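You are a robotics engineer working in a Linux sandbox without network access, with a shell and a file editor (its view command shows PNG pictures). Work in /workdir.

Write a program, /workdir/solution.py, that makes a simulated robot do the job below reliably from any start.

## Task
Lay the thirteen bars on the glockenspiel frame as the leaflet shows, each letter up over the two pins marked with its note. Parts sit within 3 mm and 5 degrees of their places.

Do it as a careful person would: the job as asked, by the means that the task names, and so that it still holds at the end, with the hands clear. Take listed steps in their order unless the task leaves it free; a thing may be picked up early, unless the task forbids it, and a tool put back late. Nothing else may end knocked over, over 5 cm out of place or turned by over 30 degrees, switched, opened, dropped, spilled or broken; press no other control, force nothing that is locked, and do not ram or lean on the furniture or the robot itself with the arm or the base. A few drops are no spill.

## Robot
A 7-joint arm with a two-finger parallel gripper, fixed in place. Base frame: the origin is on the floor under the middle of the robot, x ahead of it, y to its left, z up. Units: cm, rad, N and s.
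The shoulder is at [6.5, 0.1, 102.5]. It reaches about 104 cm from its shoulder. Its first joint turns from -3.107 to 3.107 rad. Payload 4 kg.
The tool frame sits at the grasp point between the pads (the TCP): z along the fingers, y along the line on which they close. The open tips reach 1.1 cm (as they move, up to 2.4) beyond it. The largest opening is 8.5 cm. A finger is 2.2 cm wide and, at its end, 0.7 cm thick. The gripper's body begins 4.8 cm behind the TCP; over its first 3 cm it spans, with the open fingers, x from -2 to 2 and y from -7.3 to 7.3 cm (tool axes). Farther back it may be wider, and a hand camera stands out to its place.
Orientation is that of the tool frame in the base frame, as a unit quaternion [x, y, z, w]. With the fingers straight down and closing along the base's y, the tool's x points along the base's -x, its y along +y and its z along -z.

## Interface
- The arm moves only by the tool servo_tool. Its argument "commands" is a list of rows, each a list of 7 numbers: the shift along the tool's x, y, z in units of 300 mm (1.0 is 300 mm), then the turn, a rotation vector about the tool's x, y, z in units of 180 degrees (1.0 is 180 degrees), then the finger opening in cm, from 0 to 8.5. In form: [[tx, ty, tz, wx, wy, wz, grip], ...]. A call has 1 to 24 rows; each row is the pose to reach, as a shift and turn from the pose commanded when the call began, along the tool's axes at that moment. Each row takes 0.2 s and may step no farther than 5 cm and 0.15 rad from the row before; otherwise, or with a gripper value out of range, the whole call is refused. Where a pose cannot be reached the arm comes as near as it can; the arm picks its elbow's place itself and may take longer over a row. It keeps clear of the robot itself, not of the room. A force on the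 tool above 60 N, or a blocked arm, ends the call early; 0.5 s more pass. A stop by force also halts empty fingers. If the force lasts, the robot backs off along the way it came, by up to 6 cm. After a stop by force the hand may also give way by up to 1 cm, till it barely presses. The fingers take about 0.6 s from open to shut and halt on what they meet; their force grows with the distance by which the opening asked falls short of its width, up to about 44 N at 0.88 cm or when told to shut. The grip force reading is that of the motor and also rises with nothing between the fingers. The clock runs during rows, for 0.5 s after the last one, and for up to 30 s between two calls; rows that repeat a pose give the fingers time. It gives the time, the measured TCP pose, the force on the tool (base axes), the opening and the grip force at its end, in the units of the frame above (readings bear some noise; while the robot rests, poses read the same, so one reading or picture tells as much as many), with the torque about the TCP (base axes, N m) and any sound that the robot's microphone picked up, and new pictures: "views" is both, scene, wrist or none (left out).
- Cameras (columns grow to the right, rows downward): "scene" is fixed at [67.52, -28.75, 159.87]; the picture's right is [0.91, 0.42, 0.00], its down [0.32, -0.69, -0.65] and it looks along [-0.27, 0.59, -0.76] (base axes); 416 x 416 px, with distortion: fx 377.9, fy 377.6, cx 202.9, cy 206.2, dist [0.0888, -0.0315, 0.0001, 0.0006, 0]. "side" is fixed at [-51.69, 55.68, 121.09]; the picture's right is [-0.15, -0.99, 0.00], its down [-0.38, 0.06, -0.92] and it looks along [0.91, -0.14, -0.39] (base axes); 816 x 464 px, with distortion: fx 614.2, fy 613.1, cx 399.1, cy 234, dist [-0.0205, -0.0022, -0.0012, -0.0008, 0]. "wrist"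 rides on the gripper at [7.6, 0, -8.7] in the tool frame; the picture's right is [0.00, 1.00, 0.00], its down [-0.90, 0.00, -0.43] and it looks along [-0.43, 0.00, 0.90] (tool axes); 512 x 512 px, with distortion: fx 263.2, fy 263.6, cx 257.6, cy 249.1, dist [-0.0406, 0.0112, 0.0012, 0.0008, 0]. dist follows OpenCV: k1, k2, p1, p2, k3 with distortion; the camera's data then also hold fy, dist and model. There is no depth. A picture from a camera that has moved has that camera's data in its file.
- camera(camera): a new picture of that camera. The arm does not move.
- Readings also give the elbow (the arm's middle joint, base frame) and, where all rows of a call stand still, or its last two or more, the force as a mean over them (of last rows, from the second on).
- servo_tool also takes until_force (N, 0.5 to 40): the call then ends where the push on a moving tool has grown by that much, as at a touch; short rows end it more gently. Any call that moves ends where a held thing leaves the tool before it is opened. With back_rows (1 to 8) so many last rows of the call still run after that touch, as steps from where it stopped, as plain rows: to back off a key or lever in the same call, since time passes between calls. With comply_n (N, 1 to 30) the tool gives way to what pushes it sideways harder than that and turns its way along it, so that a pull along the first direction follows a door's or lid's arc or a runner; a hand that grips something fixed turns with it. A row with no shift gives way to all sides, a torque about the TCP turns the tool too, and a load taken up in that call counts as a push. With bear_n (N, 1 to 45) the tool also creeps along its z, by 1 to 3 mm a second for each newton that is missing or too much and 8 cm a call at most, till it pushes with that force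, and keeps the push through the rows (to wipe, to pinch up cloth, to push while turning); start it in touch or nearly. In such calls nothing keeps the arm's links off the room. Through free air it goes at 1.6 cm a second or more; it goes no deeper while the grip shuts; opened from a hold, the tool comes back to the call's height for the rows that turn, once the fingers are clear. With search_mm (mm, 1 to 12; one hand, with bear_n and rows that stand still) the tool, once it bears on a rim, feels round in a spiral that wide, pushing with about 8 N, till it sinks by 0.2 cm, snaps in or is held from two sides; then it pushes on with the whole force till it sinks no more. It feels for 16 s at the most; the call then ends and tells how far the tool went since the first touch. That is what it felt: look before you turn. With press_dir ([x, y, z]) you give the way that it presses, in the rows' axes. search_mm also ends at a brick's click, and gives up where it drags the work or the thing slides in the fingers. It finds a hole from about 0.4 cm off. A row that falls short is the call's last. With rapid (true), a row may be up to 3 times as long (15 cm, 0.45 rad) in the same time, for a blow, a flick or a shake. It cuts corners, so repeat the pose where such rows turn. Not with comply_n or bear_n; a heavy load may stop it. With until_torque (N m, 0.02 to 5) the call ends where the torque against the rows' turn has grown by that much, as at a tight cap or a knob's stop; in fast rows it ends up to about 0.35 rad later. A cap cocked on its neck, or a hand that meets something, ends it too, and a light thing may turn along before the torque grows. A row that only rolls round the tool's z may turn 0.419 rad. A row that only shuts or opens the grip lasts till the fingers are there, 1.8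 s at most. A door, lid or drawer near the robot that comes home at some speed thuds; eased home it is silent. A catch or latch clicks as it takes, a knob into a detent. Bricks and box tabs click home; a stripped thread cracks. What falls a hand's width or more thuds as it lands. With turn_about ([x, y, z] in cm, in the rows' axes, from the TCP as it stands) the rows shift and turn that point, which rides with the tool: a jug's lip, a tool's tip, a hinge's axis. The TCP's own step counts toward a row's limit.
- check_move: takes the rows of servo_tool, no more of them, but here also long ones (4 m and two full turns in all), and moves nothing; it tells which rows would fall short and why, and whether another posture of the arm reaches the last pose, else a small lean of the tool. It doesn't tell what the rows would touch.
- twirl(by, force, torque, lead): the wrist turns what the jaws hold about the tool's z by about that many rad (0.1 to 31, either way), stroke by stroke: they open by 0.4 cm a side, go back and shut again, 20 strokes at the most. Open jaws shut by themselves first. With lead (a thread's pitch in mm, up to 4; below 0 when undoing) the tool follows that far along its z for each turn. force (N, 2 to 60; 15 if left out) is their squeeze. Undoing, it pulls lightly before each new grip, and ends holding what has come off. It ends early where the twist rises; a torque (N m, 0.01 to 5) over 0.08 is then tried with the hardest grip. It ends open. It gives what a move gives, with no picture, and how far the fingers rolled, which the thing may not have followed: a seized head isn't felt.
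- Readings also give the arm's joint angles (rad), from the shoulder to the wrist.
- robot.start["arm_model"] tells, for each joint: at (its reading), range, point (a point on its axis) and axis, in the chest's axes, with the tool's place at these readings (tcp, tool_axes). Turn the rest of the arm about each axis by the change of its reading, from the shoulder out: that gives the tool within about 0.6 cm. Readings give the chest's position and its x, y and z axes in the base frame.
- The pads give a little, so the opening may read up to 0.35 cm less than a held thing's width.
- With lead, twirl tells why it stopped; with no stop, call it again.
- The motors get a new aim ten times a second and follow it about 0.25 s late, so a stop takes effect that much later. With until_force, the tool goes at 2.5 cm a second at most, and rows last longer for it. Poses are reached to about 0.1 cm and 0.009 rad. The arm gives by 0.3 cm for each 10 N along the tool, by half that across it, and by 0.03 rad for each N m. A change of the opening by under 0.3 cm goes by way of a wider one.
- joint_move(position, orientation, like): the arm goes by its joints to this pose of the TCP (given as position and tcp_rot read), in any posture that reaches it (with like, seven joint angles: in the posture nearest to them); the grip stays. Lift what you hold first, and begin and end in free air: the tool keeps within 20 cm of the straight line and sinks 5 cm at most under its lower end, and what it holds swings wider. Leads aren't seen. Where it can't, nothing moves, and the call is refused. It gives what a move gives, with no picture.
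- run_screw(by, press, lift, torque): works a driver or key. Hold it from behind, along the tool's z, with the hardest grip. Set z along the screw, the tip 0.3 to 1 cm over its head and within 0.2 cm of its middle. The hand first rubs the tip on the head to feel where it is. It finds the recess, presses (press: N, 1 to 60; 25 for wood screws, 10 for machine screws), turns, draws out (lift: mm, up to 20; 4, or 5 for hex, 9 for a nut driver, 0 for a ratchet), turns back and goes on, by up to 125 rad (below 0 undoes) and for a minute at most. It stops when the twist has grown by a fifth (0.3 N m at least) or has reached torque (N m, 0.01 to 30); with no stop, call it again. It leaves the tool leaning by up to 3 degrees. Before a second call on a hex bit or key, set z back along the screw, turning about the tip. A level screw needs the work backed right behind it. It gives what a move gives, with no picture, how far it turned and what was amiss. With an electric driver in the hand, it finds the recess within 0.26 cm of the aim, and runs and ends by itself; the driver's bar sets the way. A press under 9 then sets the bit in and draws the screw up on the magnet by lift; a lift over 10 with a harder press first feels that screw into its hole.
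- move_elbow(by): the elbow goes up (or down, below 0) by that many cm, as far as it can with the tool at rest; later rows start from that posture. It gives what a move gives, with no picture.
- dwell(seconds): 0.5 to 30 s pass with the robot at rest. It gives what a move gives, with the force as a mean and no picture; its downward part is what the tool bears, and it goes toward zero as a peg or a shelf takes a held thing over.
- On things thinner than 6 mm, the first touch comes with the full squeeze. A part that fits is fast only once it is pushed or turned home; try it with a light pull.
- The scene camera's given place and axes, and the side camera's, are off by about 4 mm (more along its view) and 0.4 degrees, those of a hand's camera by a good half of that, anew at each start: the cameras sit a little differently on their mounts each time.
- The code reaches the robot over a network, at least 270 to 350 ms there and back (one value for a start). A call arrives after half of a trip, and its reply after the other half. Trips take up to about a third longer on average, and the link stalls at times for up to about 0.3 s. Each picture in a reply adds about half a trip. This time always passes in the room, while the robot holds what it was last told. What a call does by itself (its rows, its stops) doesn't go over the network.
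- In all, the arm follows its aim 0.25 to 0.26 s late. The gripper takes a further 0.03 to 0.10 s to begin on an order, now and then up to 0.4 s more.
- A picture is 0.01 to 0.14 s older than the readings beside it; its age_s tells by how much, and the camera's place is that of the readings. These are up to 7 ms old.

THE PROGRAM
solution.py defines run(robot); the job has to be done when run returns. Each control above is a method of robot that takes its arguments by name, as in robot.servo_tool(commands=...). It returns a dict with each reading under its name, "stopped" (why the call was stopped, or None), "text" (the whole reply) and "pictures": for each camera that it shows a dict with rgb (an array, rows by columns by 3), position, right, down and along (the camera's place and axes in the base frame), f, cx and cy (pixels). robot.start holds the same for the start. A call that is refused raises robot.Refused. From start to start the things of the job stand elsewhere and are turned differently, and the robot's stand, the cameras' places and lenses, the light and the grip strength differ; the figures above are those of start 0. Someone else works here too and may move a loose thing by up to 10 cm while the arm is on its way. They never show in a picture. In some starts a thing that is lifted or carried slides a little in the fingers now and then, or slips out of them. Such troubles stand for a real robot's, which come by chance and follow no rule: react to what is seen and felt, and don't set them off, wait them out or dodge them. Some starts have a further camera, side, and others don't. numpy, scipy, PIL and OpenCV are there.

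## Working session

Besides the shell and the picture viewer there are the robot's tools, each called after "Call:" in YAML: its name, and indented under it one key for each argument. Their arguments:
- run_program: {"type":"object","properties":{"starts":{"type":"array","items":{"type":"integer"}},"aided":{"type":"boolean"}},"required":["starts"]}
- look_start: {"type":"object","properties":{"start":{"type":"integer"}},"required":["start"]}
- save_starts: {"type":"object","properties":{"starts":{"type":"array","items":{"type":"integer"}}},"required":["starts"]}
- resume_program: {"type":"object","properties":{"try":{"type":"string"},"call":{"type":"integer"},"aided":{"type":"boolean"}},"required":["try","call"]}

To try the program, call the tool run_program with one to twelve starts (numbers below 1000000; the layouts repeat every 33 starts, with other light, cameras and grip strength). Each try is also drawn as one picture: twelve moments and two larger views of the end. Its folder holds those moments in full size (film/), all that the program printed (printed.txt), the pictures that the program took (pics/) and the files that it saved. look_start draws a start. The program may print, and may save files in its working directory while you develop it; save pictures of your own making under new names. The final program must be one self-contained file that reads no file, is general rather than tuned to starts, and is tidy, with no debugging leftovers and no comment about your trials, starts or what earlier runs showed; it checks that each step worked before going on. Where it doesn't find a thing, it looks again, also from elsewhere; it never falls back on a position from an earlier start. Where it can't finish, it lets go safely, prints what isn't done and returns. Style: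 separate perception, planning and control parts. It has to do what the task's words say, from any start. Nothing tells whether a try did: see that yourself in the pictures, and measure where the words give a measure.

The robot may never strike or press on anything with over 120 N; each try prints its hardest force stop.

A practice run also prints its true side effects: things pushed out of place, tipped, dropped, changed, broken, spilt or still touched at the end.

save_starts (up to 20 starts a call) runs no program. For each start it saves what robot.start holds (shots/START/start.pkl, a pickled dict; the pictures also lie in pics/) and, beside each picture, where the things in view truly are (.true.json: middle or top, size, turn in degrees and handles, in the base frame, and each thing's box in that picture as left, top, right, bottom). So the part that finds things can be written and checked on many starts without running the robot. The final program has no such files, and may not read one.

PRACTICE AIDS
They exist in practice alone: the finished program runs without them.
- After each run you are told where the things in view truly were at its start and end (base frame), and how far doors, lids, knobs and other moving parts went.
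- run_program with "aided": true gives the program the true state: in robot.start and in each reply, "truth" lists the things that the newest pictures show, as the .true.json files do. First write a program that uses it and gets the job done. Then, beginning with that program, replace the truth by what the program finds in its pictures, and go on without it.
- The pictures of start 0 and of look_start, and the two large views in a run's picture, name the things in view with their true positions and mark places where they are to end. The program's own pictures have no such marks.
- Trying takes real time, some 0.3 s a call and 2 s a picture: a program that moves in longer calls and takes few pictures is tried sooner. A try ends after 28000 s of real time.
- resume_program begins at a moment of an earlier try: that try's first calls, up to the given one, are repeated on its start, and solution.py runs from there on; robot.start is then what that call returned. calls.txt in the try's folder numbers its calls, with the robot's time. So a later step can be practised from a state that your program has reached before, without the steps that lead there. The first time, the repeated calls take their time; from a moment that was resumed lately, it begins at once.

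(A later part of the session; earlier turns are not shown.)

```bash
cd /workdir; ls; wc -l src/*; cat src/p0_head.py src/p1*.py
```

```text
dev
pics
runs
shots
solution.py
src
src_v1
src_v2
start0
  126 src/p0_head.py
  104 src/p1_view.py
  121 src/p2_frame.py
  349 src/p3_bars.py
  169 src/p4_plan.py
  510 src/p5_ctrl.py
 1379 total
"""Lays the thirteen bars of a glockenspiel on their pins.

The file has four parts: what is known about the instrument and the hand,
perception, planning and control.  Lengths are in cm and angles in rad.
"""
from contextlib import contextmanager
from dataclasses import dataclass, replace
from functools import cached_property, lru_cache
from itertools import product
from typing import NamedTuple

import cv2
import numpy as np
from scipy.optimize import least_squares, linear_sum_assignment
from scipy.spatial.transform import Rotation

# =============================================================================
# The instrument and the hand
# =============================================================================

SCALE = ["C", "C#", "D", "D#", "E", "F", "F#", "G", "G#", "A", "A#", "B", "C'"]
LEAFLET_ORDER = [n for n in SCALE if "#" in n] + [n for n in SCALE if "#" not in n]
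LENGTH = {note: 11.2 * 2 ** (-step / 24) for step, note in enumerate(SCALE)}
BAR_WIDTH, BAR_THICKNESS = 2.0, 0.5
HOLE_RADIUS, HOLE_SHARE = 0.3, 0.276      # holes lie this share of the length off the middle

# Frame axes: x to the player's right, y away from the player, origin at the
# height of the felt on which the bars lie.
COLUMN = dict(zip(SCALE, [-3.5, -3, -2.5, -2, -1.5, -0.5, 0, 0.5, 1, 1.5, 2, 2.5, 3.5]))
COLUMN_PITCH = 2.9
RAILS = [(-0.024, -7.554, 0.124, 11.847), (-0.024, -2.368, 0.036, 11.759),    # x, y, turn,
         (-1.474, 2.284, -0.038, 8.859), (-1.468, 7.591, -0.129, 8.926)]      # half length
RAIL_HALF_WIDTH = 0.565
BOARD_HALF_SIZE = np.array([12.8, 11.4])
FELT_HEIGHT, PIN_HEIGHT = 2.6, 1.3        # felt over the desk, pins over the felt
RAIL_HEIGHT = 1.4                         # felt over the frame's board
REST_HEIGHT, MAT_HEIGHT = 1.7, 0.7        # a bar rest's rails and its mat, over the desk
USUAL_DESK_HEIGHT = 76.0                  # a first guess; the height is then measured

LETTER_STROKES = {                        # polylines in a box 8 wide and 8 high
    "A": [[(0, 0), (4, 8), (8, 0)], [(1.3, 2.4), (6.7, 2.4)]],
    "B": [[(0, 0), (0, 8), (5, 8), (7, 7.2), (7, 5.2), (5, 4.2), (0, 4.2)],
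          [(5, 4.2), (7.8, 3.2), (7.8, 1), (5, 0), (0, 0)]],
    "C": [[(7.7, 6.3), (6, 7.8), (3, 8), (0.8, 6.7), (0, 4), (0.8, 1.3), (3, 0), (6, 0.2), (8, 1.9)]],
    "D": [[(0, 0), (0, 8), (4, 8), (7, 6.7), (8, 4), (7, 1.3), (4, 0), (0, 0)]],
    "E": [[(7.7, 8), (0, 8), (0, 0), (8, 0)], [(0, 4.1), (7.2, 4.1)]],
    "F": [[(8, 8), (0, 8), (0, 0)], [(0, 3.8), (7.7, 3.8)]],
    "G": [[(7.7, 6.4), (6, 7.8), (3, 8), (0.8, 6.7), (0, 4), (0.8, 1.3), (3, 0), (6, 0.1),
           (8, 1.2), (8, 3.7), (4.6, 3.7)]],
    "#": [[(1.5, 0), (3.5, 8)], [(4.7, 0), (6.7, 8)], [(0, 2.4), (7.6, 2.4)], [(0.5, 5.6), (8, 5.6)]],
    "'": [[(4, 8), (4, 5.8)]],
}

TIP_LENGTH = 2.4                          # from the TCP to the ends of nearly shut fingers
FINGER_HALF_WIDTH, FINGER_THICKNESS = 1.1, 0.7
WRIST_TO_TIP = 33.35
WRIST_REACH = (27.0, 71.7)                # how near to the shoulder the wrist gets, and how far
UP = np.array([0.0, 0.0, 1.0])


def turn(axis, angle):
    """Rotation matrix for a turn about "x", "y" or "z"."""
    return Rotation.from_euler(axis, angle).as_matrix()


def unit(vector):
    return vector / (np.linalg.norm(vector) + 1e-9)


def wrap(angle):
    return (angle + np.pi) % (2 * np.pi) - np.pi


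@dataclass(frozen=True, eq=False)
class Pose:
    """A place and a set of axes (the columns of `axes`)."""
    at: np.ndarray
    axes: np.ndarray

    def __matmul__(self, other):
        return Pose(self.outer(other.at), self.axes @ other.axes)

    def outer(self, points):
        return np.asarray(points) @ self.axes.T + self.at

    def inner(self, points):
        return (np.asarray(points) - self.at) @ self.axes

    def inverse(self):
        return Pose(-self.at @ self.axes, self.axes.T)

    def shifted(self, by):
        return Pose(self.at + by, self.axes)

    def nudged(self, change):
        """Moved by a shift and a rotation vector, both in its own axes."""
        return self @ Pose(np.asarray(change[:3]), Rotation.from_rotvec(change[3:]).as_matrix())

    @property
    def heading(self):
        return np.arctan2(self.axes[1, 0], self.axes[0, 0])


@dataclass(frozen=True, eq=False)
class Bar:
    """A bar's x points to the top of its letter, its z out of the lettered face."""
    note: str
    pose: Pose
    outline_score: float = 0.0
    letter_score: float = 0.0


def slot(frame, note):
    """The pose of a bar that lies on its pins."""
    half = LENGTH[note] / 2
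    y = 0.12 + half if "#" in note else -0.26 - half
    return frame @ Pose(np.array([COLUMN[note] * COLUMN_PITCH, y, BAR_THICKNESS / 2]), turn("z", np.pi / 2))


@lru_cache
def pin_places():
    """Where the pins stand, in the frame's x and y."""
    origin = Pose(np.zeros(3), np.eye(3))
    return np.array([slot(origin, note).outer([end * HOLE_SHARE * LENGTH[note], 0, 0])[:2]
                     for note in SCALE for end in (-1, 1)])


# =============================================================================
# Perception: pictures
# =============================================================================

class View:
    """A picture, with the camera that took it."""

    def __init__(self, picture, finger_gap=None, mount_error=np.zeros(6)):
        self.rgb = np.asarray(picture["rgb"], np.float32)
        left, _, right = np.linalg.svd(np.array([picture[k] for k in ("right", "down", "along")]).T)
        self.stated = Pose(np.array(picture["position"], float), left @ right)
        self.camera = self.stated.nudged(mount_error)
        self.focal = np.array([picture["f"], picture.get("fy", picture["f"])])
        self.middle = np.array([picture["cx"], picture["cy"]])
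        self.distortion = picture.get("dist", np.zeros(5))
        self.finger_gap = finger_gap
        self._tones = {}

    def project(self, points, camera=None):
        """Pixels of points; those behind or far beside the camera land outside the picture."""
        local = (camera or self.camera).inner(points)
        depth = np.maximum(local[..., 2], 1e-3)
        x, y = local[..., 0] / depth, local[..., 1] / depth
        k1, k2, p1, p2, k3 = self.distortion
        r2 = np.minimum(x * x + y * y, 2.2)
        gain = 1 + r2 * (k1 + r2 * (k2 + r2 * k3))
        bent = np.stack([x * gain + 2 * p1 * x * y + p2 * (r2 + 2 * x * x),
                         y * gain + 2 * p2 * x * y + p1 * (r2 + 2 * y * y)], -1)
        return np.where(r2[..., None] < 2.2, bent * self.focal + self.middle, -1e3)

    @staticmethod
    def sample(image, pixels):
        """Values of an image at a two-dimensional array of pixels."""
        return cv2.remap(image, pixels.astype(np.float32), None, cv2.INTER_LINEAR)

    def edge_normals(self, points, tangents):
        """Pixels of points on edges, and unit vectors across these edges in the picture."""
        pixels = self.project(points)
        along = self.project(points + 0.01 * tangents) - pixels
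        across = np.stack([along[..., 1], -along[..., 0]], -1)
        return pixels, across / (np.linalg.norm(across, axis=-1, keepdims=True) + 1e-9)

    def flatten(self, image, plane, half_size, per_cm):
        """The image as it lies on a plane (columns along x, rows along y), and where it is seen."""
        x, y = (np.arange(-round(h * per_cm), round(h * per_cm) + 1) / per_cm for h in half_size)
        x, y = np.meshgrid(x, y)
        pixels = self.project(plane.outer(np.stack([x, y, 0 * x], -1)))
        return self.sample(image, pixels), self.sample(self.clear, pixels)

    @cached_property
    def clear(self):
        """1 where the picture shows the room, 0 at its border and on the hand."""
        mask = np.zeros(self.rgb.shape[:2], np.float32)
        mask[3:-3, 3:-3] = 1
        if self.finger_gap is not None:
            tip, base = 0.042 * self.finger_gap - 0.01, 0.047 * self.finger_gap
            half = np.array([(0, 0.67), (base, 0.67), (base, 0.44), (tip, 0.24), (tip, 0.07), (tip + 0.15, 0.09),
                             (tip + 0.26, 0.32), (tip + 0.46, 0.32), (tip + 1.3, 0.9), (1.3, 1.3), (0, 1.3)])
            for side in (-1, 1):
                cv2.fillPoly(mask, [np.int32(half * [side, 1] * self.focal + self.middle)], 0)
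        return mask

    def shows(self, points, bars):
        """Which points are in the picture, and hidden neither by the hand nor by these bars."""
        shown = self.sample(self.clear, self.project(points)[None])[0] > 0.99
        for bar in bars:
            half = np.array([LENGTH[bar.note], BAR_WIDTH, BAR_THICKNESS]) / 2 + 0.05
            eye = bar.pose.inner(self.camera.at)
            way = bar.pose.inner(points) - eye + 1e-9
            enter, leave = np.sort([(-half - eye) / way, (half - eye) / way], axis=0)
            shown &= enter.max(1) > np.minimum(leave.min(1), 1)
        return shown

    def tone(self, blur):
        """Smoothed logarithmic colour, in which an edge is as strong in shadow as in light."""
        if blur not in self._tones:
            self._tones[blur] = cv2.GaussianBlur(np.log(self.rgb + 20), (0, 0), blur)
        return self._tones[blur]

    @cached_property
    def crimson(self):
        """High on the frame's felt and low on its brass pins; near 0 on wood and on bars."""
        red, green, blue = cv2.split(self.rgb + 8)
        return np.log(red * blue / green ** 2)

    @cached_property
    def felt(self):
        """How much each pixel looks like the frame's felt, from 0 to 1."""
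        return np.clip((self.crimson - 0.25) / 0.3, 0, 1)

    @cached_property
    def greenness(self):
        """How much each pixel looks like the mat of a bar rest, from 0 to 1."""
        red, green, blue = cv2.split(self.rgb + 4)
        return np.clip((0.89 - red / green) / 0.13, 0, 1) * np.clip((1 - blue / green) / 0.08, 0, 1)

    @cached_property
    def greyness(self):
        """How colourless each pixel is, from 0 to 1.  Bars are, and what they lie on is not."""
        rgb = cv2.GaussianBlur(self.rgb, (0, 0), 1.0)
        saturation = np.ptp(rgb, axis=2) / (rgb.max(axis=2) + 6)
        return np.clip((0.42 - saturation) / 0.27, 0, 1)
```

```bash
cd /workdir; cat src/p2*.py
```

```text
# =============================================================================
# Perception: the frame
# =============================================================================

def level_pose(x, y, z, heading):
    return Pose(np.array([x, y, z], float), turn("z", heading))


def covers(pose, half_size, points):
    """Which points lie over or under a rectangle in the x and y of a pose."""
    return (np.abs(pose.inner(points)[..., :2]) < half_size).all(-1)


def rail_poses():
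    return [(level_pose(x, y, 0, angle), half) for x, y, angle, half in RAILS]


@lru_cache
def rail_outline():
    """Points round the tops of the rails, and tangents there, in the frame's axes."""
    points, tangents = [], []
    for rail, half in rail_poses():
        for side in (-1, 1):
            edge = [(t * half, side * RAIL_HALF_WIDTH, 0) for t in np.linspace(-0.96, 0.96, 36)]
            end = [(side * half, t * RAIL_HALF_WIDTH, 0) for t in np.linspace(-0.55, 0.55, 6)]
            points += list(rail.outer(edge + end))
            tangents += [side * rail.axes[:, 0]] * len(edge) + [-side * rail.axes[:, 1]] * len(end)
    return np.array(points), np.array(tangents)


def search_frame(view, middle, radius, laid=()):
    """The frame's rough pose near a point at felt height, and how well its rails match there.

    `laid` are the notes of the bars that lie on it.
    """
    per_cm, size = 3, 17
    felt = np.multiply(*view.flatten(view.felt, Pose(middle, np.eye(3)), (radius + size,) * 2, per_cm))
    x, y = np.meshgrid(*[np.arange(-size * per_cm, size * per_cm + 1) / per_cm] * 2)
    grid = np.stack([x, y, 0 * x], -1)
    best = (None, 0.0)
    for heading in np.radians(np.arange(0, 360, 3)):
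        frame = level_pose(0, 0, 0, heading)
        board = covers(frame, BOARD_HALF_SIZE + 1, grid)
        bare = np.any([covers(frame @ rail, (half, RAIL_HALF_WIDTH + 0.1), grid) for rail, half in rail_poses()], 0)
        for note in laid:
            bare &= ~covers(slot(frame, note), (LENGTH[note] / 2, BAR_WIDTH / 2), grid)
        template = np.float32(bare / bare.sum() - (board & ~bare) / (board & ~bare).sum())
        _, score, _, (col, row) = cv2.minMaxLoc(cv2.matchTemplate(felt, template, cv2.TM_CCORR))
        if score > best[1]:
            best = (frame.shifted(middle + [col / per_cm - radius, row / per_cm - radius, 0]), score)
    return best


def measure_rail_edges(view, frame, bars, reach):
    """Where the felt ends, looked for within `reach` pixels of where `frame` puts it.

    Returns the points that should show (in the frame's axes), the pixels at which they were
    found (NaN if they were not), and the directions in which these were measured.
    """
    points, tangents = rail_outline()
    shown = view.shows(frame.outer(points), bars)
    pixels, outward = view.edge_normals(frame.outer(points), tangents @ frame.axes.T)
    steps, span = np.arange(-reach - 2, reach + 2.01, 0.25), 14
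    lines = pixels[:, None] + steps[:, None] * outward[:, None]
    crimson = view.sample(view.crimson, lines)
    drops = (crimson[:, :-span] - crimson[:, span:]) * (crimson[:, :-span] > 0.4)
    start = drops.argmax(1)
    rgb = np.take_along_axis(view.sample(view.rgb, lines), (start[:, None] + np.arange(span + 1))[..., None], 1) + 3
    excess = rgb[..., 0] - rgb[..., 1] * rgb[:, -1:, 0] / rgb[:, -1:, 1]
    covered = np.clip(excess / np.maximum(excess[:, :1], 1), 0, 1).sum(1) - 0.5
    offset = np.where(drops.max(1) > 0.35, steps[start] + 0.25 * covered, np.nan)
    return points[shown], (pixels + offset[:, None] * outward)[shown], outward[shown]


def measure_pins(view, frame, bars, reach):
    """The same as `measure_rail_edges`, for points on the pins' axes."""
    points = np.array([(x, y, z) for x, y in pin_places() for z in (0.7, 0.85, 1.0, 1.15)])
    shown = view.shows(frame.outer(points), bars)
    pixels, across = view.edge_normals(frame.outer(points), UP)
    steps, span = np.arange(-reach - 4, reach + 4.01, 0.25), 32
    crimson = view.sample(cv2.GaussianBlur(view.crimson, (0, 0), 0.7), pixels[:, None] + steps[:, None] * across[:, None])
    windows = np.lib.stride_tricks.sliding_window_view(crimson, span + 1, axis=1)
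    depth = np.clip(np.minimum(windows[..., :1], windows[..., -1:]) - windows, 0, None)
    start = depth[..., span // 4:-span // 4].sum(2).argmax(1)
    depth = depth[np.arange(len(points)), start]
    middle = (depth ** 2 @ np.arange(span + 1)) / ((depth ** 2).sum(1) + 1e-9)
    offset = np.where(depth.max(1) > 0.12, steps[start] + 0.25 * middle, np.nan)
    return points[shown], (pixels + offset[:, None] * across)[shown], across[shown]


def fit_frame(views, frame, bars=(), reaches=(8, 4, 2), calibrate=False):
    """Fits the frame to its pins and to the edges of its rails, as far as `bars` leave them in sight.

    With `calibrate`, the frame's height and the hand camera's mounting error are fitted too, and
    the views are corrected.  Returns the frame, that error, and the share of the points in sight
    that agree with the fit.
    """
    spread = np.array([1, 1, 0.1, 2, 0.3, 0.3, 0.3, 0.01, 0.01, 0.01])[:10 if calibrate else 3]

    def unpack(x):
        lift = x[3] if calibrate else 0
        cameras = [view.stated.nudged(x[4:]) if calibrate else view.camera for view in views]
        return frame.nudged([x[0], x[1], lift, 0, 0, x[2]]), cameras

    def misses(x, marks):
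        pose, cameras = unpack(x)
        return np.concatenate([((view.project(pose.outer(points), camera) - pixels) * across).sum(1)
                               for view, camera, in_view in zip(views, cameras, marks)
                               for points, pixels, across in in_view])

    x = np.zeros(len(spread))
    for reach in reaches:
        marks = [[measure(view, unpack(x)[0], bars, reach) for measure in (measure_rail_edges, measure_pins)]
                 for view in views]
        x = least_squares(lambda x: np.r_[np.nan_to_num(misses(x, marks)), 0.3 * x / spread], x, x_scale=spread,
                          loss="cauchy", f_scale=max(0.4, reach / 4)).x
        for view, camera in zip(views, unpack(x)[1]):
            view.camera = camera
    agree = np.abs(misses(x, marks)) < 1
    return unpack(x)[0], x[4:], agree.sum() / max(len(agree), 40)
```

```bash
cd /workdir; cat src/p3*.py
```

```text
# =============================================================================
# Perception: the bars
# =============================================================================

LEGIBLE = 0.6                             # least score for a letter
CLEAR_HOLES = 0.15                        # least score for the holes of a bar that shows no letter
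FAINT_OUTLINE, CLEAR_OUTLINE, SURE_OUTLINE = 0.3, 0.42, 0.55
WHITE = 235                               # brighter pixels have lost their detail
SURVEY_RADIUS = 15
LEVEL_SPREAD = (0.3, 0.2, 0, 0, 0, 0.03)  # of a bar that may have slid but not risen or tipped
LETTER_PER_CM, LETTER_HALF_SIZE = 20, (0.85, 0.75)
FACE_POINTS = np.array([(x, y, 0) for x in np.linspace(-0.44, 0.44, 9) for y in (-0.6, 0.6)])   # x: share of length


class Outline(NamedTuple):
    """Something with the shape of a bar, and how well the pictures show that shape."""
    pose: Pose
    length: float
    score: float


@lru_cache
def bar_outline():
    """Points on a bar's edges (x as a share of its length), their tangents and weights,
    and the normals of the two faces that meet there."""
    x, y, z = np.eye(3)
    half_width, half_thickness = BAR_WIDTH / 2, BAR_THICKNESS / 2
    rows = []
    for face in (-1, 1):
        for side in (-1, 1):
            rows += [(t, side * half_width * y + face * half_thickness * z, x, 1.0, face * z, side * y)
                     for t in np.linspace(-0.46, 0.46, 14)]
            rows += [(side / 2, t * y + face * half_thickness * z, y, 1.5, face * z, side * x)
                     for t in np.linspace(-0.7, 0.7, 5)]
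            rows += [(side / 2, face * half_width * y, z, 1.5, face * y, side * x)]
            rows += [(side * HOLE_SHARE, np.array([HOLE_RADIUS * np.cos(a), HOLE_RADIUS * np.sin(a), face * half_thickness]),
                      np.array([-np.sin(a), np.cos(a), 0]), 1.0, face * z, face * z) for a in np.arange(8) * np.pi / 4]
    return [np.array(column) for column in zip(*rows)]


def outline_scores(views, places, axes, lengths, blur):
    """For each of many like poses of a bar, how well the pictures show edges round a grey face, from 0 to 1."""
    share, offset, tangent, weight, first_face, second_face = bar_outline()
    along = lengths[:, None, None] * axes[:, None, :, 0]
    points = places[:, None] + share[:, None] * along + offset @ axes.transpose(0, 2, 1)
    face = places[:, None] + FACE_POINTS[:, :1] * along + FACE_POINTS[:, 1:2] * axes[:, None, :, 1]
    edges, edges_seen, grey, face_seen = 0.0, 0.0, 1.0, 1.0
    for view in views:
        sight = (view.camera.at - points[0]) @ axes[0]
        facing = np.maximum((sight * first_face).sum(1), (sight * second_face).sum(1)) / np.linalg.norm(sight, axis=1)
        front = facing > 0
        step = 1.2 * blur * view.edge_normals(points[0, front], tangent[front] @ axes[0].T)[1]
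        pixels = view.project(points[:, front])
        shown = (weight * np.minimum(2 * facing, 1))[front] * view.sample(view.clear, pixels)
        change = view.sample(view.tone(blur), pixels + step) - view.sample(view.tone(blur), pixels - step)
        contrast = np.sqrt(np.einsum("...i,...i", change, change))
        edges += (shown * contrast / (contrast + 0.3)).sum(1)
        edges_seen += shown.sum(1)
        pixels = view.project(face)
        shown = view.sample(view.clear, pixels)
        grey += (shown * view.sample(view.greyness, pixels)).sum(1)
        face_seen += shown.sum(1)
    return edges / np.maximum(edges_seen, 30) * (0.25 + 0.75 * grey / face_seen)


def fit_bar(views, pose, length, spread, length_spread=0.0, rounds=12, tries=120):
    """Fits a bar to its edges by a shrinking random search.

    `spread` tells how far its pose may be off: three shifts and three turns in the bar's own axes.
    """
    spread = np.r_[spread, length_spread]
    free = np.flatnonzero(spread)
    random = np.random.default_rng(0)
    mean, scatter = np.zeros(len(free)), np.eye(len(free))
    for round_ in range(rounds):
        draws = mean + random.standard_normal((tries, len(free))) @ np.linalg.cholesky(scatter).T
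        draws[0] = mean
        change = np.zeros((tries, 7))
        change[:, free] = draws * spread[free]
        scores = outline_scores(views, pose.outer(change[:, :3]),
                                pose.axes @ Rotation.from_rotvec(change[:, 3:6]).as_matrix(),
                                length + change[:, 6], blur=2.0 if round_ < rounds // 3 else 1.0)
        best = np.argsort(0.002 * (draws ** 2).sum(1) - scores)[:tries // 8]
        scatter = 0.3 * scatter + 0.7 * (draws[best] - mean).T @ (draws[best] - mean) / len(best)
        mean = draws[best].mean(0)
    return Outline(pose.nudged(change[0, :6]), length + change[0, 6], scores[0])


@lru_cache
def letter_templates(note):
    """A note's print as it lies on its bar: dark on the naturals, light on the black sharps.

    Light print also comes with a broad pen, as an overexposed picture shows it.
    """
    if "#" in note:
        boxes, half_height, ink, pens = [(-0.68, -0.02), (0.14, 0.72)], 0.39, 1, (0.15, 0.25)
    else:
        half = {"A": 0.45, "C": 0.43, "G": 0.44, "D": 0.39}.get(note, 0.36)
        boxes = [(-0.55, 0.3), (0.5, 0.62)] if len(note) == 2 else [(-half, half)]
        half_height, ink, pens = 0.48, -1, (0.15,)
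    fine = 5 * LETTER_PER_CM
    size = np.round(np.multiply(LETTER_HALF_SIZE, LETTER_PER_CM)).astype(int) * 2 + 1
    strokes = [np.array(stroke) / 8 * [right - left, 2 * half_height] + [left, -half_height]
               for sign, (left, right) in zip(note, boxes) for stroke in LETTER_STROKES[sign]]
    templates = []
    for pen in pens:
        canvas = np.zeros(5 * size[::-1], np.float32)
        cv2.polylines(canvas, [np.int32(stroke * fine + 2.5 * size) for stroke in strokes], False, ink, round(pen * fine))
        small = cv2.GaussianBlur(cv2.resize(canvas, size, interpolation=cv2.INTER_AREA), (0, 0), 1.0)
        templates.append(stroke_contrast(small)[2:-2, 2:-2])
    return templates


def stroke_contrast(patch):
    return patch - cv2.GaussianBlur(patch, (0, 0), 0.25 * LETTER_PER_CM, borderType=cv2.BORDER_REFLECT)


def letter_scores(views, pose):
    """How well the face along the pose's z shows each note's letter, upright, from -1 to 1."""
    face = pose @ Pose(UP * BAR_THICKNESS / 2, turn("z", -np.pi / 2))
    scores = np.zeros(len(SCALE))
    for view in views:
        patch, seen = view.flatten(view.tone(0.5), face, LETTER_HALF_SIZE, LETTER_PER_CM)
        sight = face.inner(view.camera.at)
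        if seen.mean() > 0.7 and sight[2] > 0.3 * np.linalg.norm(sight):
            patch = stroke_contrast(patch.mean(2))
            scores = np.maximum(scores, [max(cv2.matchTemplate(patch, template, cv2.TM_CCOEFF_NORMED).max()
                                             for template in letter_templates(note)) for note in SCALE])
    return scores


def washed_out(views, pose):
    """Whether glare turns the middle of a bar white in all pictures."""
    middle = pose.outer(FACE_POINTS * [1.2, 0.7, 0])[None]
    return all(view.sample(view.rgb, view.project(middle)).mean() > WHITE for view in views)


def bar_candidates(view, plane, radius):
    """Level poses on a plane where a picture shows two edges a bar's width apart, with grey between."""
    per_cm, size = 6, 5
    reach = (radius + size,) * 2
    tone, seen = view.flatten(view.tone(1.0), plane, reach, per_cm)
    grey = view.flatten(view.greyness, plane, reach, per_cm)[0] * seen
    slope_x, slope_y = (cv2.Sobel(tone, cv2.CV_32F, *order) / 4 for order in ((1, 0), (0, 1)))
    seen = cv2.erode(seen, np.ones((3, 3)))
    x, y = np.meshgrid(*[np.arange(-size * per_cm, size * per_cm + 1) / per_cm] * 2)
    headings, responses = np.radians(np.arange(0, 180, 5)), []
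    for heading in headings:
        cos, sin = np.float32([np.cos(heading), np.sin(heading)])
        contrast = np.linalg.norm(slope_y * cos - slope_x * sin, axis=-1)
        contrast = seen * contrast / (contrast + 0.3)

        def band(image, offset, half_width):
            inside = (np.abs(x * cos + y * sin) < 4) & (np.abs(y * cos - x * sin - offset) < half_width)
            return cv2.matchTemplate(image, np.float32(inside / inside.sum()), cv2.TM_CCORR)

        edges = np.minimum(band(contrast, -1, 0.17), band(contrast, 1, 0.17)) - band(contrast, 0, 0.5)
        stands_out = band(grey, 0, 0.6) - np.maximum(band(grey, -1.6, 0.3), band(grey, 1.6, 0.3))
        responses.append(edges + 0.3 * band(grey, 0, 0.6) + 0.2 * stands_out)
    response, best_heading = np.max(responses, axis=0), headings[np.argmax(responses, axis=0)]
    x, y = np.meshgrid(*[(np.arange(len(response)) - (len(response) - 1) / 2) / per_cm] * 2)
    grid, found = np.stack([x, y, 0 * x], -1), []
    while response.max() > 0.25 and len(found) < 20:
        peak = np.unravel_index(response.argmax(), response.shape)
        found.append(level_pose(*grid[peak], best_heading[peak]))
        alike = np.abs(np.sin(best_heading - best_heading[peak])) < 0.3
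        response[alike & (np.abs(found[-1].inner(grid)[..., :2]) < (4.5, 1.0)).all(-1)] = 0
    return [plane @ pose for pose in found]


def support_heights(frame, point):
    """The heights at which a bar can lie level at a point: on the frame, or on the desk or a bar rest."""
    if covers(frame, BOARD_HALF_SIZE, point):
        return frame.at[2] + np.array([-RAIL_HEIGHT, 0, BAR_THICKNESS])
    return frame.at[2] - FELT_HEIGHT + np.array([0, MAT_HEIGHT, REST_HEIGHT])


def find_ends(views, pose):
    """Slides a bar along its axis, at every note's length.  Returns the pose and length that fit best."""
    shifts, lengths = (grid.ravel() for grid in np.meshgrid(np.arange(-3.6, 3.7, 0.2), list(LENGTH.values())))
    places = pose.outer(np.outer(shifts, (1, 0, 0)))
    best = outline_scores(views, places, np.tile(pose.axes, (len(places), 1, 1)), lengths, blur=2.0).argmax()
    return Pose(places[best], pose.axes), lengths[best]


def along_sight(seed, eye, top):
    """The bar that an eye sees where it sees the seed, with its top face at a given height."""
    sight = eye - seed.at
    return seed.shifted(sight / sight[2] * (top - seed.at[2]) - UP * BAR_THICKNESS / 2)


def fit_level_bar(views, seed, eye, frame):
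    """The outline of a bar that lies level on some support, where an eye sees the seed."""
    outlines = []
    for height in support_heights(frame, seed.at):
        start = along_sight(seed, eye, height + BAR_THICKNESS)
        pose = fit_bar(views, start, 9.0, (0, 0.25, 0, 0, 0, 0.04), rounds=3, tries=48).pose
        outlines.append(fit_bar(views, *find_ends(views, pose), LEVEL_SPREAD, 0.2, rounds=9, tries=64))
    return max(outlines, key=lambda outline: outline.score)


def fit_tilted_bar(views, level):
    """The outline of a bar that may lie anyhow near a level outline, or that one unless it is clearly wrong."""
    starts = [along_sight(level.pose, views[0].camera.at, level.pose.at[2] + rise) for rise in (0.25, 1.2)]
    outlines = [fit_bar(views, start, 9.6, (1.2, 0.3, 0.6, 0.4, 0.15, 0.05), 1.0, rounds=9) for start in starts]
    pose = max(outlines, key=lambda outline: outline.score).pose
    tilted = fit_bar(views, *find_ends(views, pose), (0.3, 0.15, 0.25, 0.2, 0.06, 0.02), 0.3, rounds=15)
    differs = tilted.pose.axes[2, 2] < 0.99 or np.linalg.norm(tilted.pose.at - level.pose.at) > 0.35
    if not differs or tilted.score < level.score + 0.03:
        return level
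    roll = np.arctan2(*tilted.pose.axes[2, 1:])
    return tilted if abs(roll) > 0.15 else tilted._replace(pose=tilted.pose.nudged([0, 0, 0, -roll, 0, 0]))


def explains(view, outline, seed):
    """Whether an outline accounts for a candidate in a picture."""
    axis = view.project(outline.pose.outer(np.outer(np.linspace(-8, 8, 50), (1, 0, 0))))
    return (abs(seed.axes[:, 0] @ outline.pose.axes[:, 0]) > 0.98
            and np.linalg.norm(axis - view.project(seed.at), axis=1).min() < 6)


def clash(first, second):
    """Whether the bars in two outlines would run through each other."""
    core = first.pose.outer(FACE_POINTS * [first.length, 1, 1])
    return (np.abs(second.pose.inner(core)) < (second.length / 2, BAR_WIDTH / 2, 0.3)).all(1).sum() >= 2


def best_outlines(outlines, known):
    """The outlines, best first, that run through no better one and through none that is known."""
    kept = []
    for outline in sorted(outlines, key=lambda outline: -outline.score):
        if not any(clash(outline, other) for other in known + kept):
            kept.append(outline)
    return kept


def find_outlines(views, plane, frame, known, thorough):
    """The outlines of bars near a plane's origin, other than those that are known.

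    Only a thorough search, which starts from the last picture as well as the first, finds tilted bars.
    """
    outlines = []
    for view in (views[0], views[-1]) if thorough else views[:1]:
        for seed in bar_candidates(view, plane, SURVEY_RADIUS):
            sure = known + [outline for outline in outlines if outline.score > SURE_OUTLINE]
            if not any(explains(view, outline, seed) for outline in sure):
                outlines.append(fit_level_bar(views, seed, view.camera.at, frame))
    outlines = best_outlines(outlines, known)
    if thorough:
        outlines[:6] = [fit_tilted_bar(views, outline) for outline in outlines[:6]]
    return [outline for outline in best_outlines(outlines, known) if outline.score > FAINT_OUTLINE]


def hole_score(views, outline):
    """How much the fainter of a bar's two holes stands out from the face round it, in the best picture."""
    angles = np.arange(12) * np.pi / 6
    ring = np.stack([np.cos(angles), np.sin(angles), 0 * angles], -1)
    scores = []
    for end, view in product((-1, 1), views):
        face = np.sign(outline.pose.inner(view.camera.at)[2]) * BAR_THICKNESS / 2
        rings = np.array([0.15 * ring, 0.55 * ring]) + [end * HOLE_SHARE * outline.length, 0, face]
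        hole, round_it = view.sample(view.tone(0.5), view.project(outline.pose.outer(rings)))
        scores.append(np.linalg.norm(hole.mean(0) - round_it.mean(0)) - np.linalg.norm(round_it.std(0)))
    return np.reshape(scores, (2, -1)).max(1).min()


def is_blank(views, outline, frame):
    """Whether an outline in which no letter shows is that of a bar all the same."""
    least_score = CLEAR_OUTLINE if covers(frame, BOARD_HALF_SIZE + 1, outline.pose.at) else FAINT_OUTLINE
    return (outline.score > least_score and hole_score(views, outline) > CLEAR_HOLES
            and not washed_out(views, outline.pose))


def name_bars(views, outlines, frame, maybe_face_down):
    """Gives outlines their notes, each at most once, by their lengths and letters.

    A bar that shows no letter is taken to lie face down, if its length fits a note in `maybe_face_down`.
    """
    turns = [np.eye(3), turn("z", np.pi), turn("x", np.pi), turn("y", np.pi)]
    options, costs = [], np.zeros((len(outlines), len(SCALE)))
    for row, outline in enumerate(outlines):
        poses = sorted((Pose(outline.pose.at, outline.pose.axes @ t) for t in turns), key=lambda p: p.axes[2, 2])
        letters = np.array([letter_scores(views, pose) for pose in poses])
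        legible = letters.max() > LEGIBLE
        options.append([Bar(note, poses[column.argmax() if legible else 0], outline.score, column.max())
                        for note, column in zip(SCALE, letters.T)])
        if legible:
            doubt = 5 * (letters.max() - letters.max(0))
        else:
            doubt = np.where(np.isin(SCALE, maybe_face_down) & is_blank(views, outline, frame), 0.6, 9)
        misfit = (outline.length - np.array([LENGTH[note] for note in SCALE])) / 0.7
        costs[row] = np.minimum(misfit ** 2 + doubt - 2.5 * outline.score, 0)
    return [options[row][col] for row, col in zip(*linear_sum_assignment(costs)) if costs[row, col] < 0]


def find_bars(views, plane, frame, expected, maybe_face_down, thorough):
    """The bars that lie near a plane's origin, from pictures taken at several places."""
    confirmed = (follow_bar(views, bar.note, bar.pose, LEVEL_SPREAD, retry=False) for bar in expected)
    known = [Outline(bar.pose, LENGTH[bar.note], bar.outline_score) for bar in confirmed if bar]
    return name_bars(views, known + find_outlines(views, plane, frame, known, thorough), frame, maybe_face_down)


def follow_bar(views, note, pose, spread, retry=True):
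    """The bar with this note near a pose at which it is expected, letter up, or None."""
    for widen in (1, 3) if retry else (1,):
        found, _, score = fit_bar(views, pose, LENGTH[note], np.multiply(spread, widen), rounds=18)
        letters = letter_scores(views, found)
        own = letters[SCALE.index(note)]
        if score > FAINT_OUTLINE and own > max(LEGIBLE, letters.max() - 0.06):
            return Bar(note, found, score, own)
        if score > CLEAR_OUTLINE and letters.max() < LEGIBLE and washed_out(views, found):
            return Bar(note, found, score, own)
    return None


def find_rests(views, plane, radius):
    """The middles of the green bar rests that the pictures show on a plane."""
    votes = sum(np.multiply(*view.flatten(view.greenness, plane, (radius, radius), 1)) for view in views)
    cover = cv2.blur(np.minimum(votes, 1), (17, 17))
    middles = []
    while cover.max() > 0.12 and len(middles) < 4:
        row, col = np.unravel_index(cover.argmax(), cover.shape)
        rows, cols = np.indices(cover.shape)
        near = np.hypot(rows - row, cols - col) < 20
        weights = np.minimum(votes, 1) * near
        middles.append(plane.outer([np.average(cols, weights=weights) - radius,
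                                    np.average(rows, weights=weights) - radius, 0]))
        cover[np.hypot(rows - row, cols - col) < 26] = 0
    return middles


def find_bare_desk(views, plane, half_size, frame, bar, others):
    """The middle of a patch, near the plane's origin, where two pictures agree on desk that is bare but for a bar."""
    per_cm, reach = 3, np.array([22, 12])
    patches, seen = zip(*(view.flatten(view.tone(1.0).mean(2), plane, reach, per_cm) for view in views))
    first, second = (patch - cv2.GaussianBlur(patch, (0, 0), per_cm) for patch in patches)
    both, one, two = (cv2.blur(p, (3 * per_cm,) * 2) for p in (first * second, first ** 2, second ** 2))
    glare = np.maximum(*patches) > np.log(WHITE + 20)
    agreement = np.maximum(np.clip(both / np.sqrt(one * two + 1e-7) / 0.6, 0, 1), 0.7 * glare) * seen[0] * seen[1]
    offsets = np.dstack([*(np.indices(first.shape)[::-1] / per_cm - reach[:, None, None]), 0 * first])
    points = plane.outer(offsets)
    agreement[covers(bar.pose, (LENGTH[bar.note] / 2 + 2, 3), points)] = 0.9
    agreement[covers(frame, BOARD_HALF_SIZE + 0.5, points)] = -1
    for other in others:
        agreement[covers(other.pose, (LENGTH[other.note] / 2 + 1, 2), points)] = -1
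    bare = cv2.blur(agreement, tuple(2 * per_cm * np.array(half_size) + 1), borderType=cv2.BORDER_CONSTANT)
    best = np.unravel_index((bare - 0.01 * np.linalg.norm(offsets, axis=-1)).argmax(), bare.shape)
    return points[best], bare[best]
```

```bash
cd /workdir; cat src/p4*.py
```

```text
# =============================================================================
# Planning.  Hand poses are those of the point between the finger ends.
# =============================================================================

CAMERA_IN_HAND = np.array([7.6, 0.0, -8.7 - TIP_LENGTH])
CLEAR_SIGHT = np.array([-0.14, 0.0, 1.0])     # a line of sight well clear of the fingers
DEEP_GRIP = 0.75                              # finger ends this far under a bar hold it firmly
LEAST_BITE = 0.25                             # the fingers must get this far down a bar's sides
GRASP_PLACES = (0, -1.2, 1.2, -2.8, 2.8)      # along a bar, from its middle
GRASP_ROOMS = (1.2, 0.6, 0.25)                # by which the fingers may be wider than the bar
LEANS = np.radians(np.arange(0, 42, 3))
FLIP_LEANS = np.radians([55, -48])            # of the hand, before and after it turns a bar over
ON_EDGE = 0.65                                # a bar whose face points less upward or downward than this


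@dataclass(frozen=True, eq=False)
class Grasp:
    hand: Pose
    opening: float
    width: float | None                       # between the shut fingers; unknown if they meet the bar askew
    spare: float                              # the grip still holds if the hand stops this much higher
    direct: bool                              # the bar can go from this grip straight to its pins


def hand_axes(heading, lean=0.0, roll=0.0):
    """Fingers down and the camera towards `heading`; a lean points the fingers that way too."""
    return turn("z", heading) @ turn("x", np.pi) @ turn("y", lean) @ turn("x", roll)


def corner_drop(hand, gap=0.0):
    """How far the lowest corner of the fingers lies under the hand's point."""
    return FINGER_HALF_WIDTH * abs(hand.axes[2, 0]) + (gap / 2 + FINGER_THICKNESS) * abs(hand.axes[2, 1])


def at_height(pose, height):
    return Pose(np.r_[pose.at[:2], height], pose.axes)


def staging_place(frame):
    """The desk in front of the frame."""
    return frame @ level_pose(0, -BOARD_HALF_SIZE[1] - 5, -FELT_HEIGHT, 0)


def way_out(bar, frame):
    """The way to slide a bar that the fingers cannot get round: away from the frame, or else towards the free desk."""
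    if covers(frame, BOARD_HALF_SIZE + 2.5, bar.pose.at):
        return 2 * unit((bar.pose.at - frame.at) * [1, 1, 0])
    return 3 * unit((staging_place(frame).at - bar.pose.at) * [1, 1, 0])


def is_seated(bar, frame):
    miss = slot(frame, bar.note).inverse() @ bar.pose
    return bool((np.abs(miss.at) < (0.5, 0.5, 0.4)).all() and abs(miss.heading) < 0.09 and miss.axes[2, 2] > 0.994)


class Planner:
    def __init__(self, shoulder):
        self.shoulder = shoulder

    def bearing(self, point):
        return np.arctan2(*(point - self.shoulder)[1::-1])

    def reaches(self, hand, spare=0.0):
        """Whether the arm gets there with its wrist this much farther out than it must be, and turns that way."""
        wrist = hand.at - WRIST_TO_TIP * hand.axes[:, 2]
        heading = np.arctan2(hand.axes[0, 1], -hand.axes[1, 1])
        return (WRIST_REACH[0] + spare < np.linalg.norm(wrist - self.shoulder) < WRIST_REACH[1]
                and abs(wrap(heading - self.bearing(hand.at))) < 2.0)

    def viewpoint(self, target, heading, height, lean=0.1, roll=0.0):
        """The hand `height` over a target, so that its camera sees it clear of the fingers, or None."""
        for more in sorted(np.r_[LEANS, -LEANS], key=abs):
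            axes = hand_axes(heading, lean + more, roll)
            camera, sight = axes @ CAMERA_IN_HAND, axes @ CLEAR_SIGHT
            hand = Pose(target - camera + sight * (height + camera[2]) / sight[2], axes)
            if self.reaches(hand, spare=7):
                return hand
        return None

    def grasp(self, bar, frame, others, failed):
        """The best way to take a bar, unlike the grasps that have `failed`, or None."""
        square = bar.pose.axes[:, 2 if abs(bar.pose.axes[2, 2]) < ON_EDGE else 1]
        closings = [square] + ([unit(np.cross(UP, bar.pose.axes[:, 0]))] if abs(square[2]) > 0.2 else [])
        options = []
        for closing, side, lean, along in product(closings, (1, -1), np.r_[LEANS, -LEANS[3::3]], GRASP_PLACES):
            y, z = side * closing, unit(closing * closing[2] - UP)
            width, height = np.abs([y, z] @ bar.pose.axes[:, 1:]) @ [BAR_WIDTH, BAR_THICKNESS]
            middle = Pose(bar.pose.outer([along, 0, 0]), np.stack([np.cross(y, z), y, z], 1) @ turn("y", lean))
            if not self.reaches(middle.shifted(4 * UP)):
                continue
            corner = FINGER_HALF_WIDTH * abs(np.sin(lean))
            for room in GRASP_ROOMS:
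                depth = min(height / 2 + DEEP_GRIP - corner, finger_clearance(middle, width + room, frame, others))
                hand, bite = middle.shifted(depth * z), depth + (height + corner) / 2
                if bite < LEAST_BITE:
                    continue
                final = slot(frame, bar.note) @ bar.pose.inverse() @ hand
                firm = closing is square
                direct = (firm and bar.pose.axes[2, 2] > ON_EDGE and final.axes[2, 2] < -0.75
                          and self.reaches(final.shifted(3 * UP)))
                cost = 0.15 * abs(along) + 0.8 * abs(lean) - min(bite, 1.0) - 0.4 * room - 0.5 * firm - 1.5 * direct
                cost += 0.6 * sum(np.linalg.norm((hand.at - old.hand.at)[:2]) < 0.7 for old in failed)
                options.append((cost, Grasp(hand, width + room, width if firm else None, bite - LEAST_BITE, direct)))
        return min(options, key=lambda option: option[0])[1] if options else None

    def over(self, bar):
        """The hand upright on the middle of a bar, with its camera towards the far end."""
        heading = min(bar.pose.heading, bar.pose.heading + np.pi,
                      key=lambda heading: abs(wrap(heading - self.bearing(bar.pose.at))))
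        return Pose(bar.pose.at, hand_axes(heading))

    def set_down(self, bar, held, place):
        """The hand that lays a held bar on the desk along the x of `place`, or None.

        A bar that stands on its edge is left leaning away from the frame, so that it falls flat.
        """
        if abs(bar.pose.axes[2, 2]) < ON_EDGE:
            poses = [place.shifted(UP) @ Pose(np.zeros(3), turn("x", 0.6) @ turn("z", swing) @ turn("x", roll))
                     for swing in (0, np.pi) for roll in (-np.pi / 2, np.pi / 2)]
        else:
            poses = [place.shifted(UP * BAR_THICKNESS / 2) @ Pose(np.zeros(3), turn("z", swing) @ turn("x", roll))
                     for swing in (0, np.pi) for roll in (0, np.pi)]
        hands = [pose @ held.inverse() for pose in sorted(poses, key=lambda pose: -pose.axes[2, 2])]
        return next((hand for hand in hands if hand.axes[2, 2] < -0.6 and self.reaches(hand)), None)

    def flip_heading(self, bar):
        """The way along a bar in which the hand can turn it over, or None."""
        ways = [np.arctan2(*(sign * bar.pose.axes[1::-1, 0])) for sign in (1, -1)]
        ways.sort(key=lambda way: -wrap(way - self.bearing(bar.pose.at)))
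        return next((way for way in ways if all(self.reaches(Pose(bar.pose.at + 4 * UP, hand_axes(way, lean)))
                                                for lean in FLIP_LEANS)), None)


def on_corner(point, heading, lean):
    """The hand with the finger corners that are farthest from its camera at a point."""
    axes = hand_axes(heading, lean)
    return Pose(point + FINGER_HALF_WIDTH * axes[:, 0], axes)


def flip_arc(start, heading, half_length, desk):
    """Hand poses that tip over a bar which stands on its end, held by the finger corners at `start`."""
    first, last = np.radians([103, 165])
    poses = []
    for share in np.linspace(0.25, 1, 4):
        angle = first + share * (last - first)
        away = 1.3 * half_length * (np.cos(first) - np.cos(angle))
        sink = (start[2] - desk) * (np.sin(angle) / np.sin(first) - 1)
        poses.append(on_corner(start + turn("z", heading) @ [away, 0, sink], heading, FLIP_LEANS[1] * (1 - 0.7 * share)))
    return poses


def finger_clearance(hand, opening, frame, others):
    """How far open fingers can go down from a pose before they meet the desk, the frame or other bars."""
    ends = hand.outer([(x, side * (opening / 2 + y), 0) for x in np.linspace(-1.1, 1.1, 7)
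                       for side in (-1, 1) for y in (0.05, 0.4, 0.72)])
    local = frame.inner(ends)
    ground = np.full(len(ends), 0.03 - FELT_HEIGHT)
    ground[(np.abs(local[:, :2]) < BOARD_HALF_SIZE + 0.1).all(1)] = 0.1 - RAIL_HEIGHT
    for rail, half in rail_poses():
        ground[(np.abs(rail.inner(local)[:, :2]) < (half, RAIL_HALF_WIDTH)).all(1)] = 0.0
    ground[(np.linalg.norm(local[:, None, :2] - pin_places(), axis=-1) < 0.35).any(1)] = PIN_HEIGHT + 0.1
    for other in others:
        inside = other.pose.inner(ends + np.outer(other.pose.at[2] - ends[:, 2], UP))
        covered = (np.abs(inside[:, :2]) < (LENGTH[other.note] / 2, BAR_WIDTH / 2)).all(1)
        top = other.pose.outer(inside * [1, 1, 0])[:, 2] + BAR_THICKNESS / 2 - frame.at[2]
        ground = np.where(covered, np.maximum(ground, top), ground)
    return (local[:, 2] - ground).min()
```

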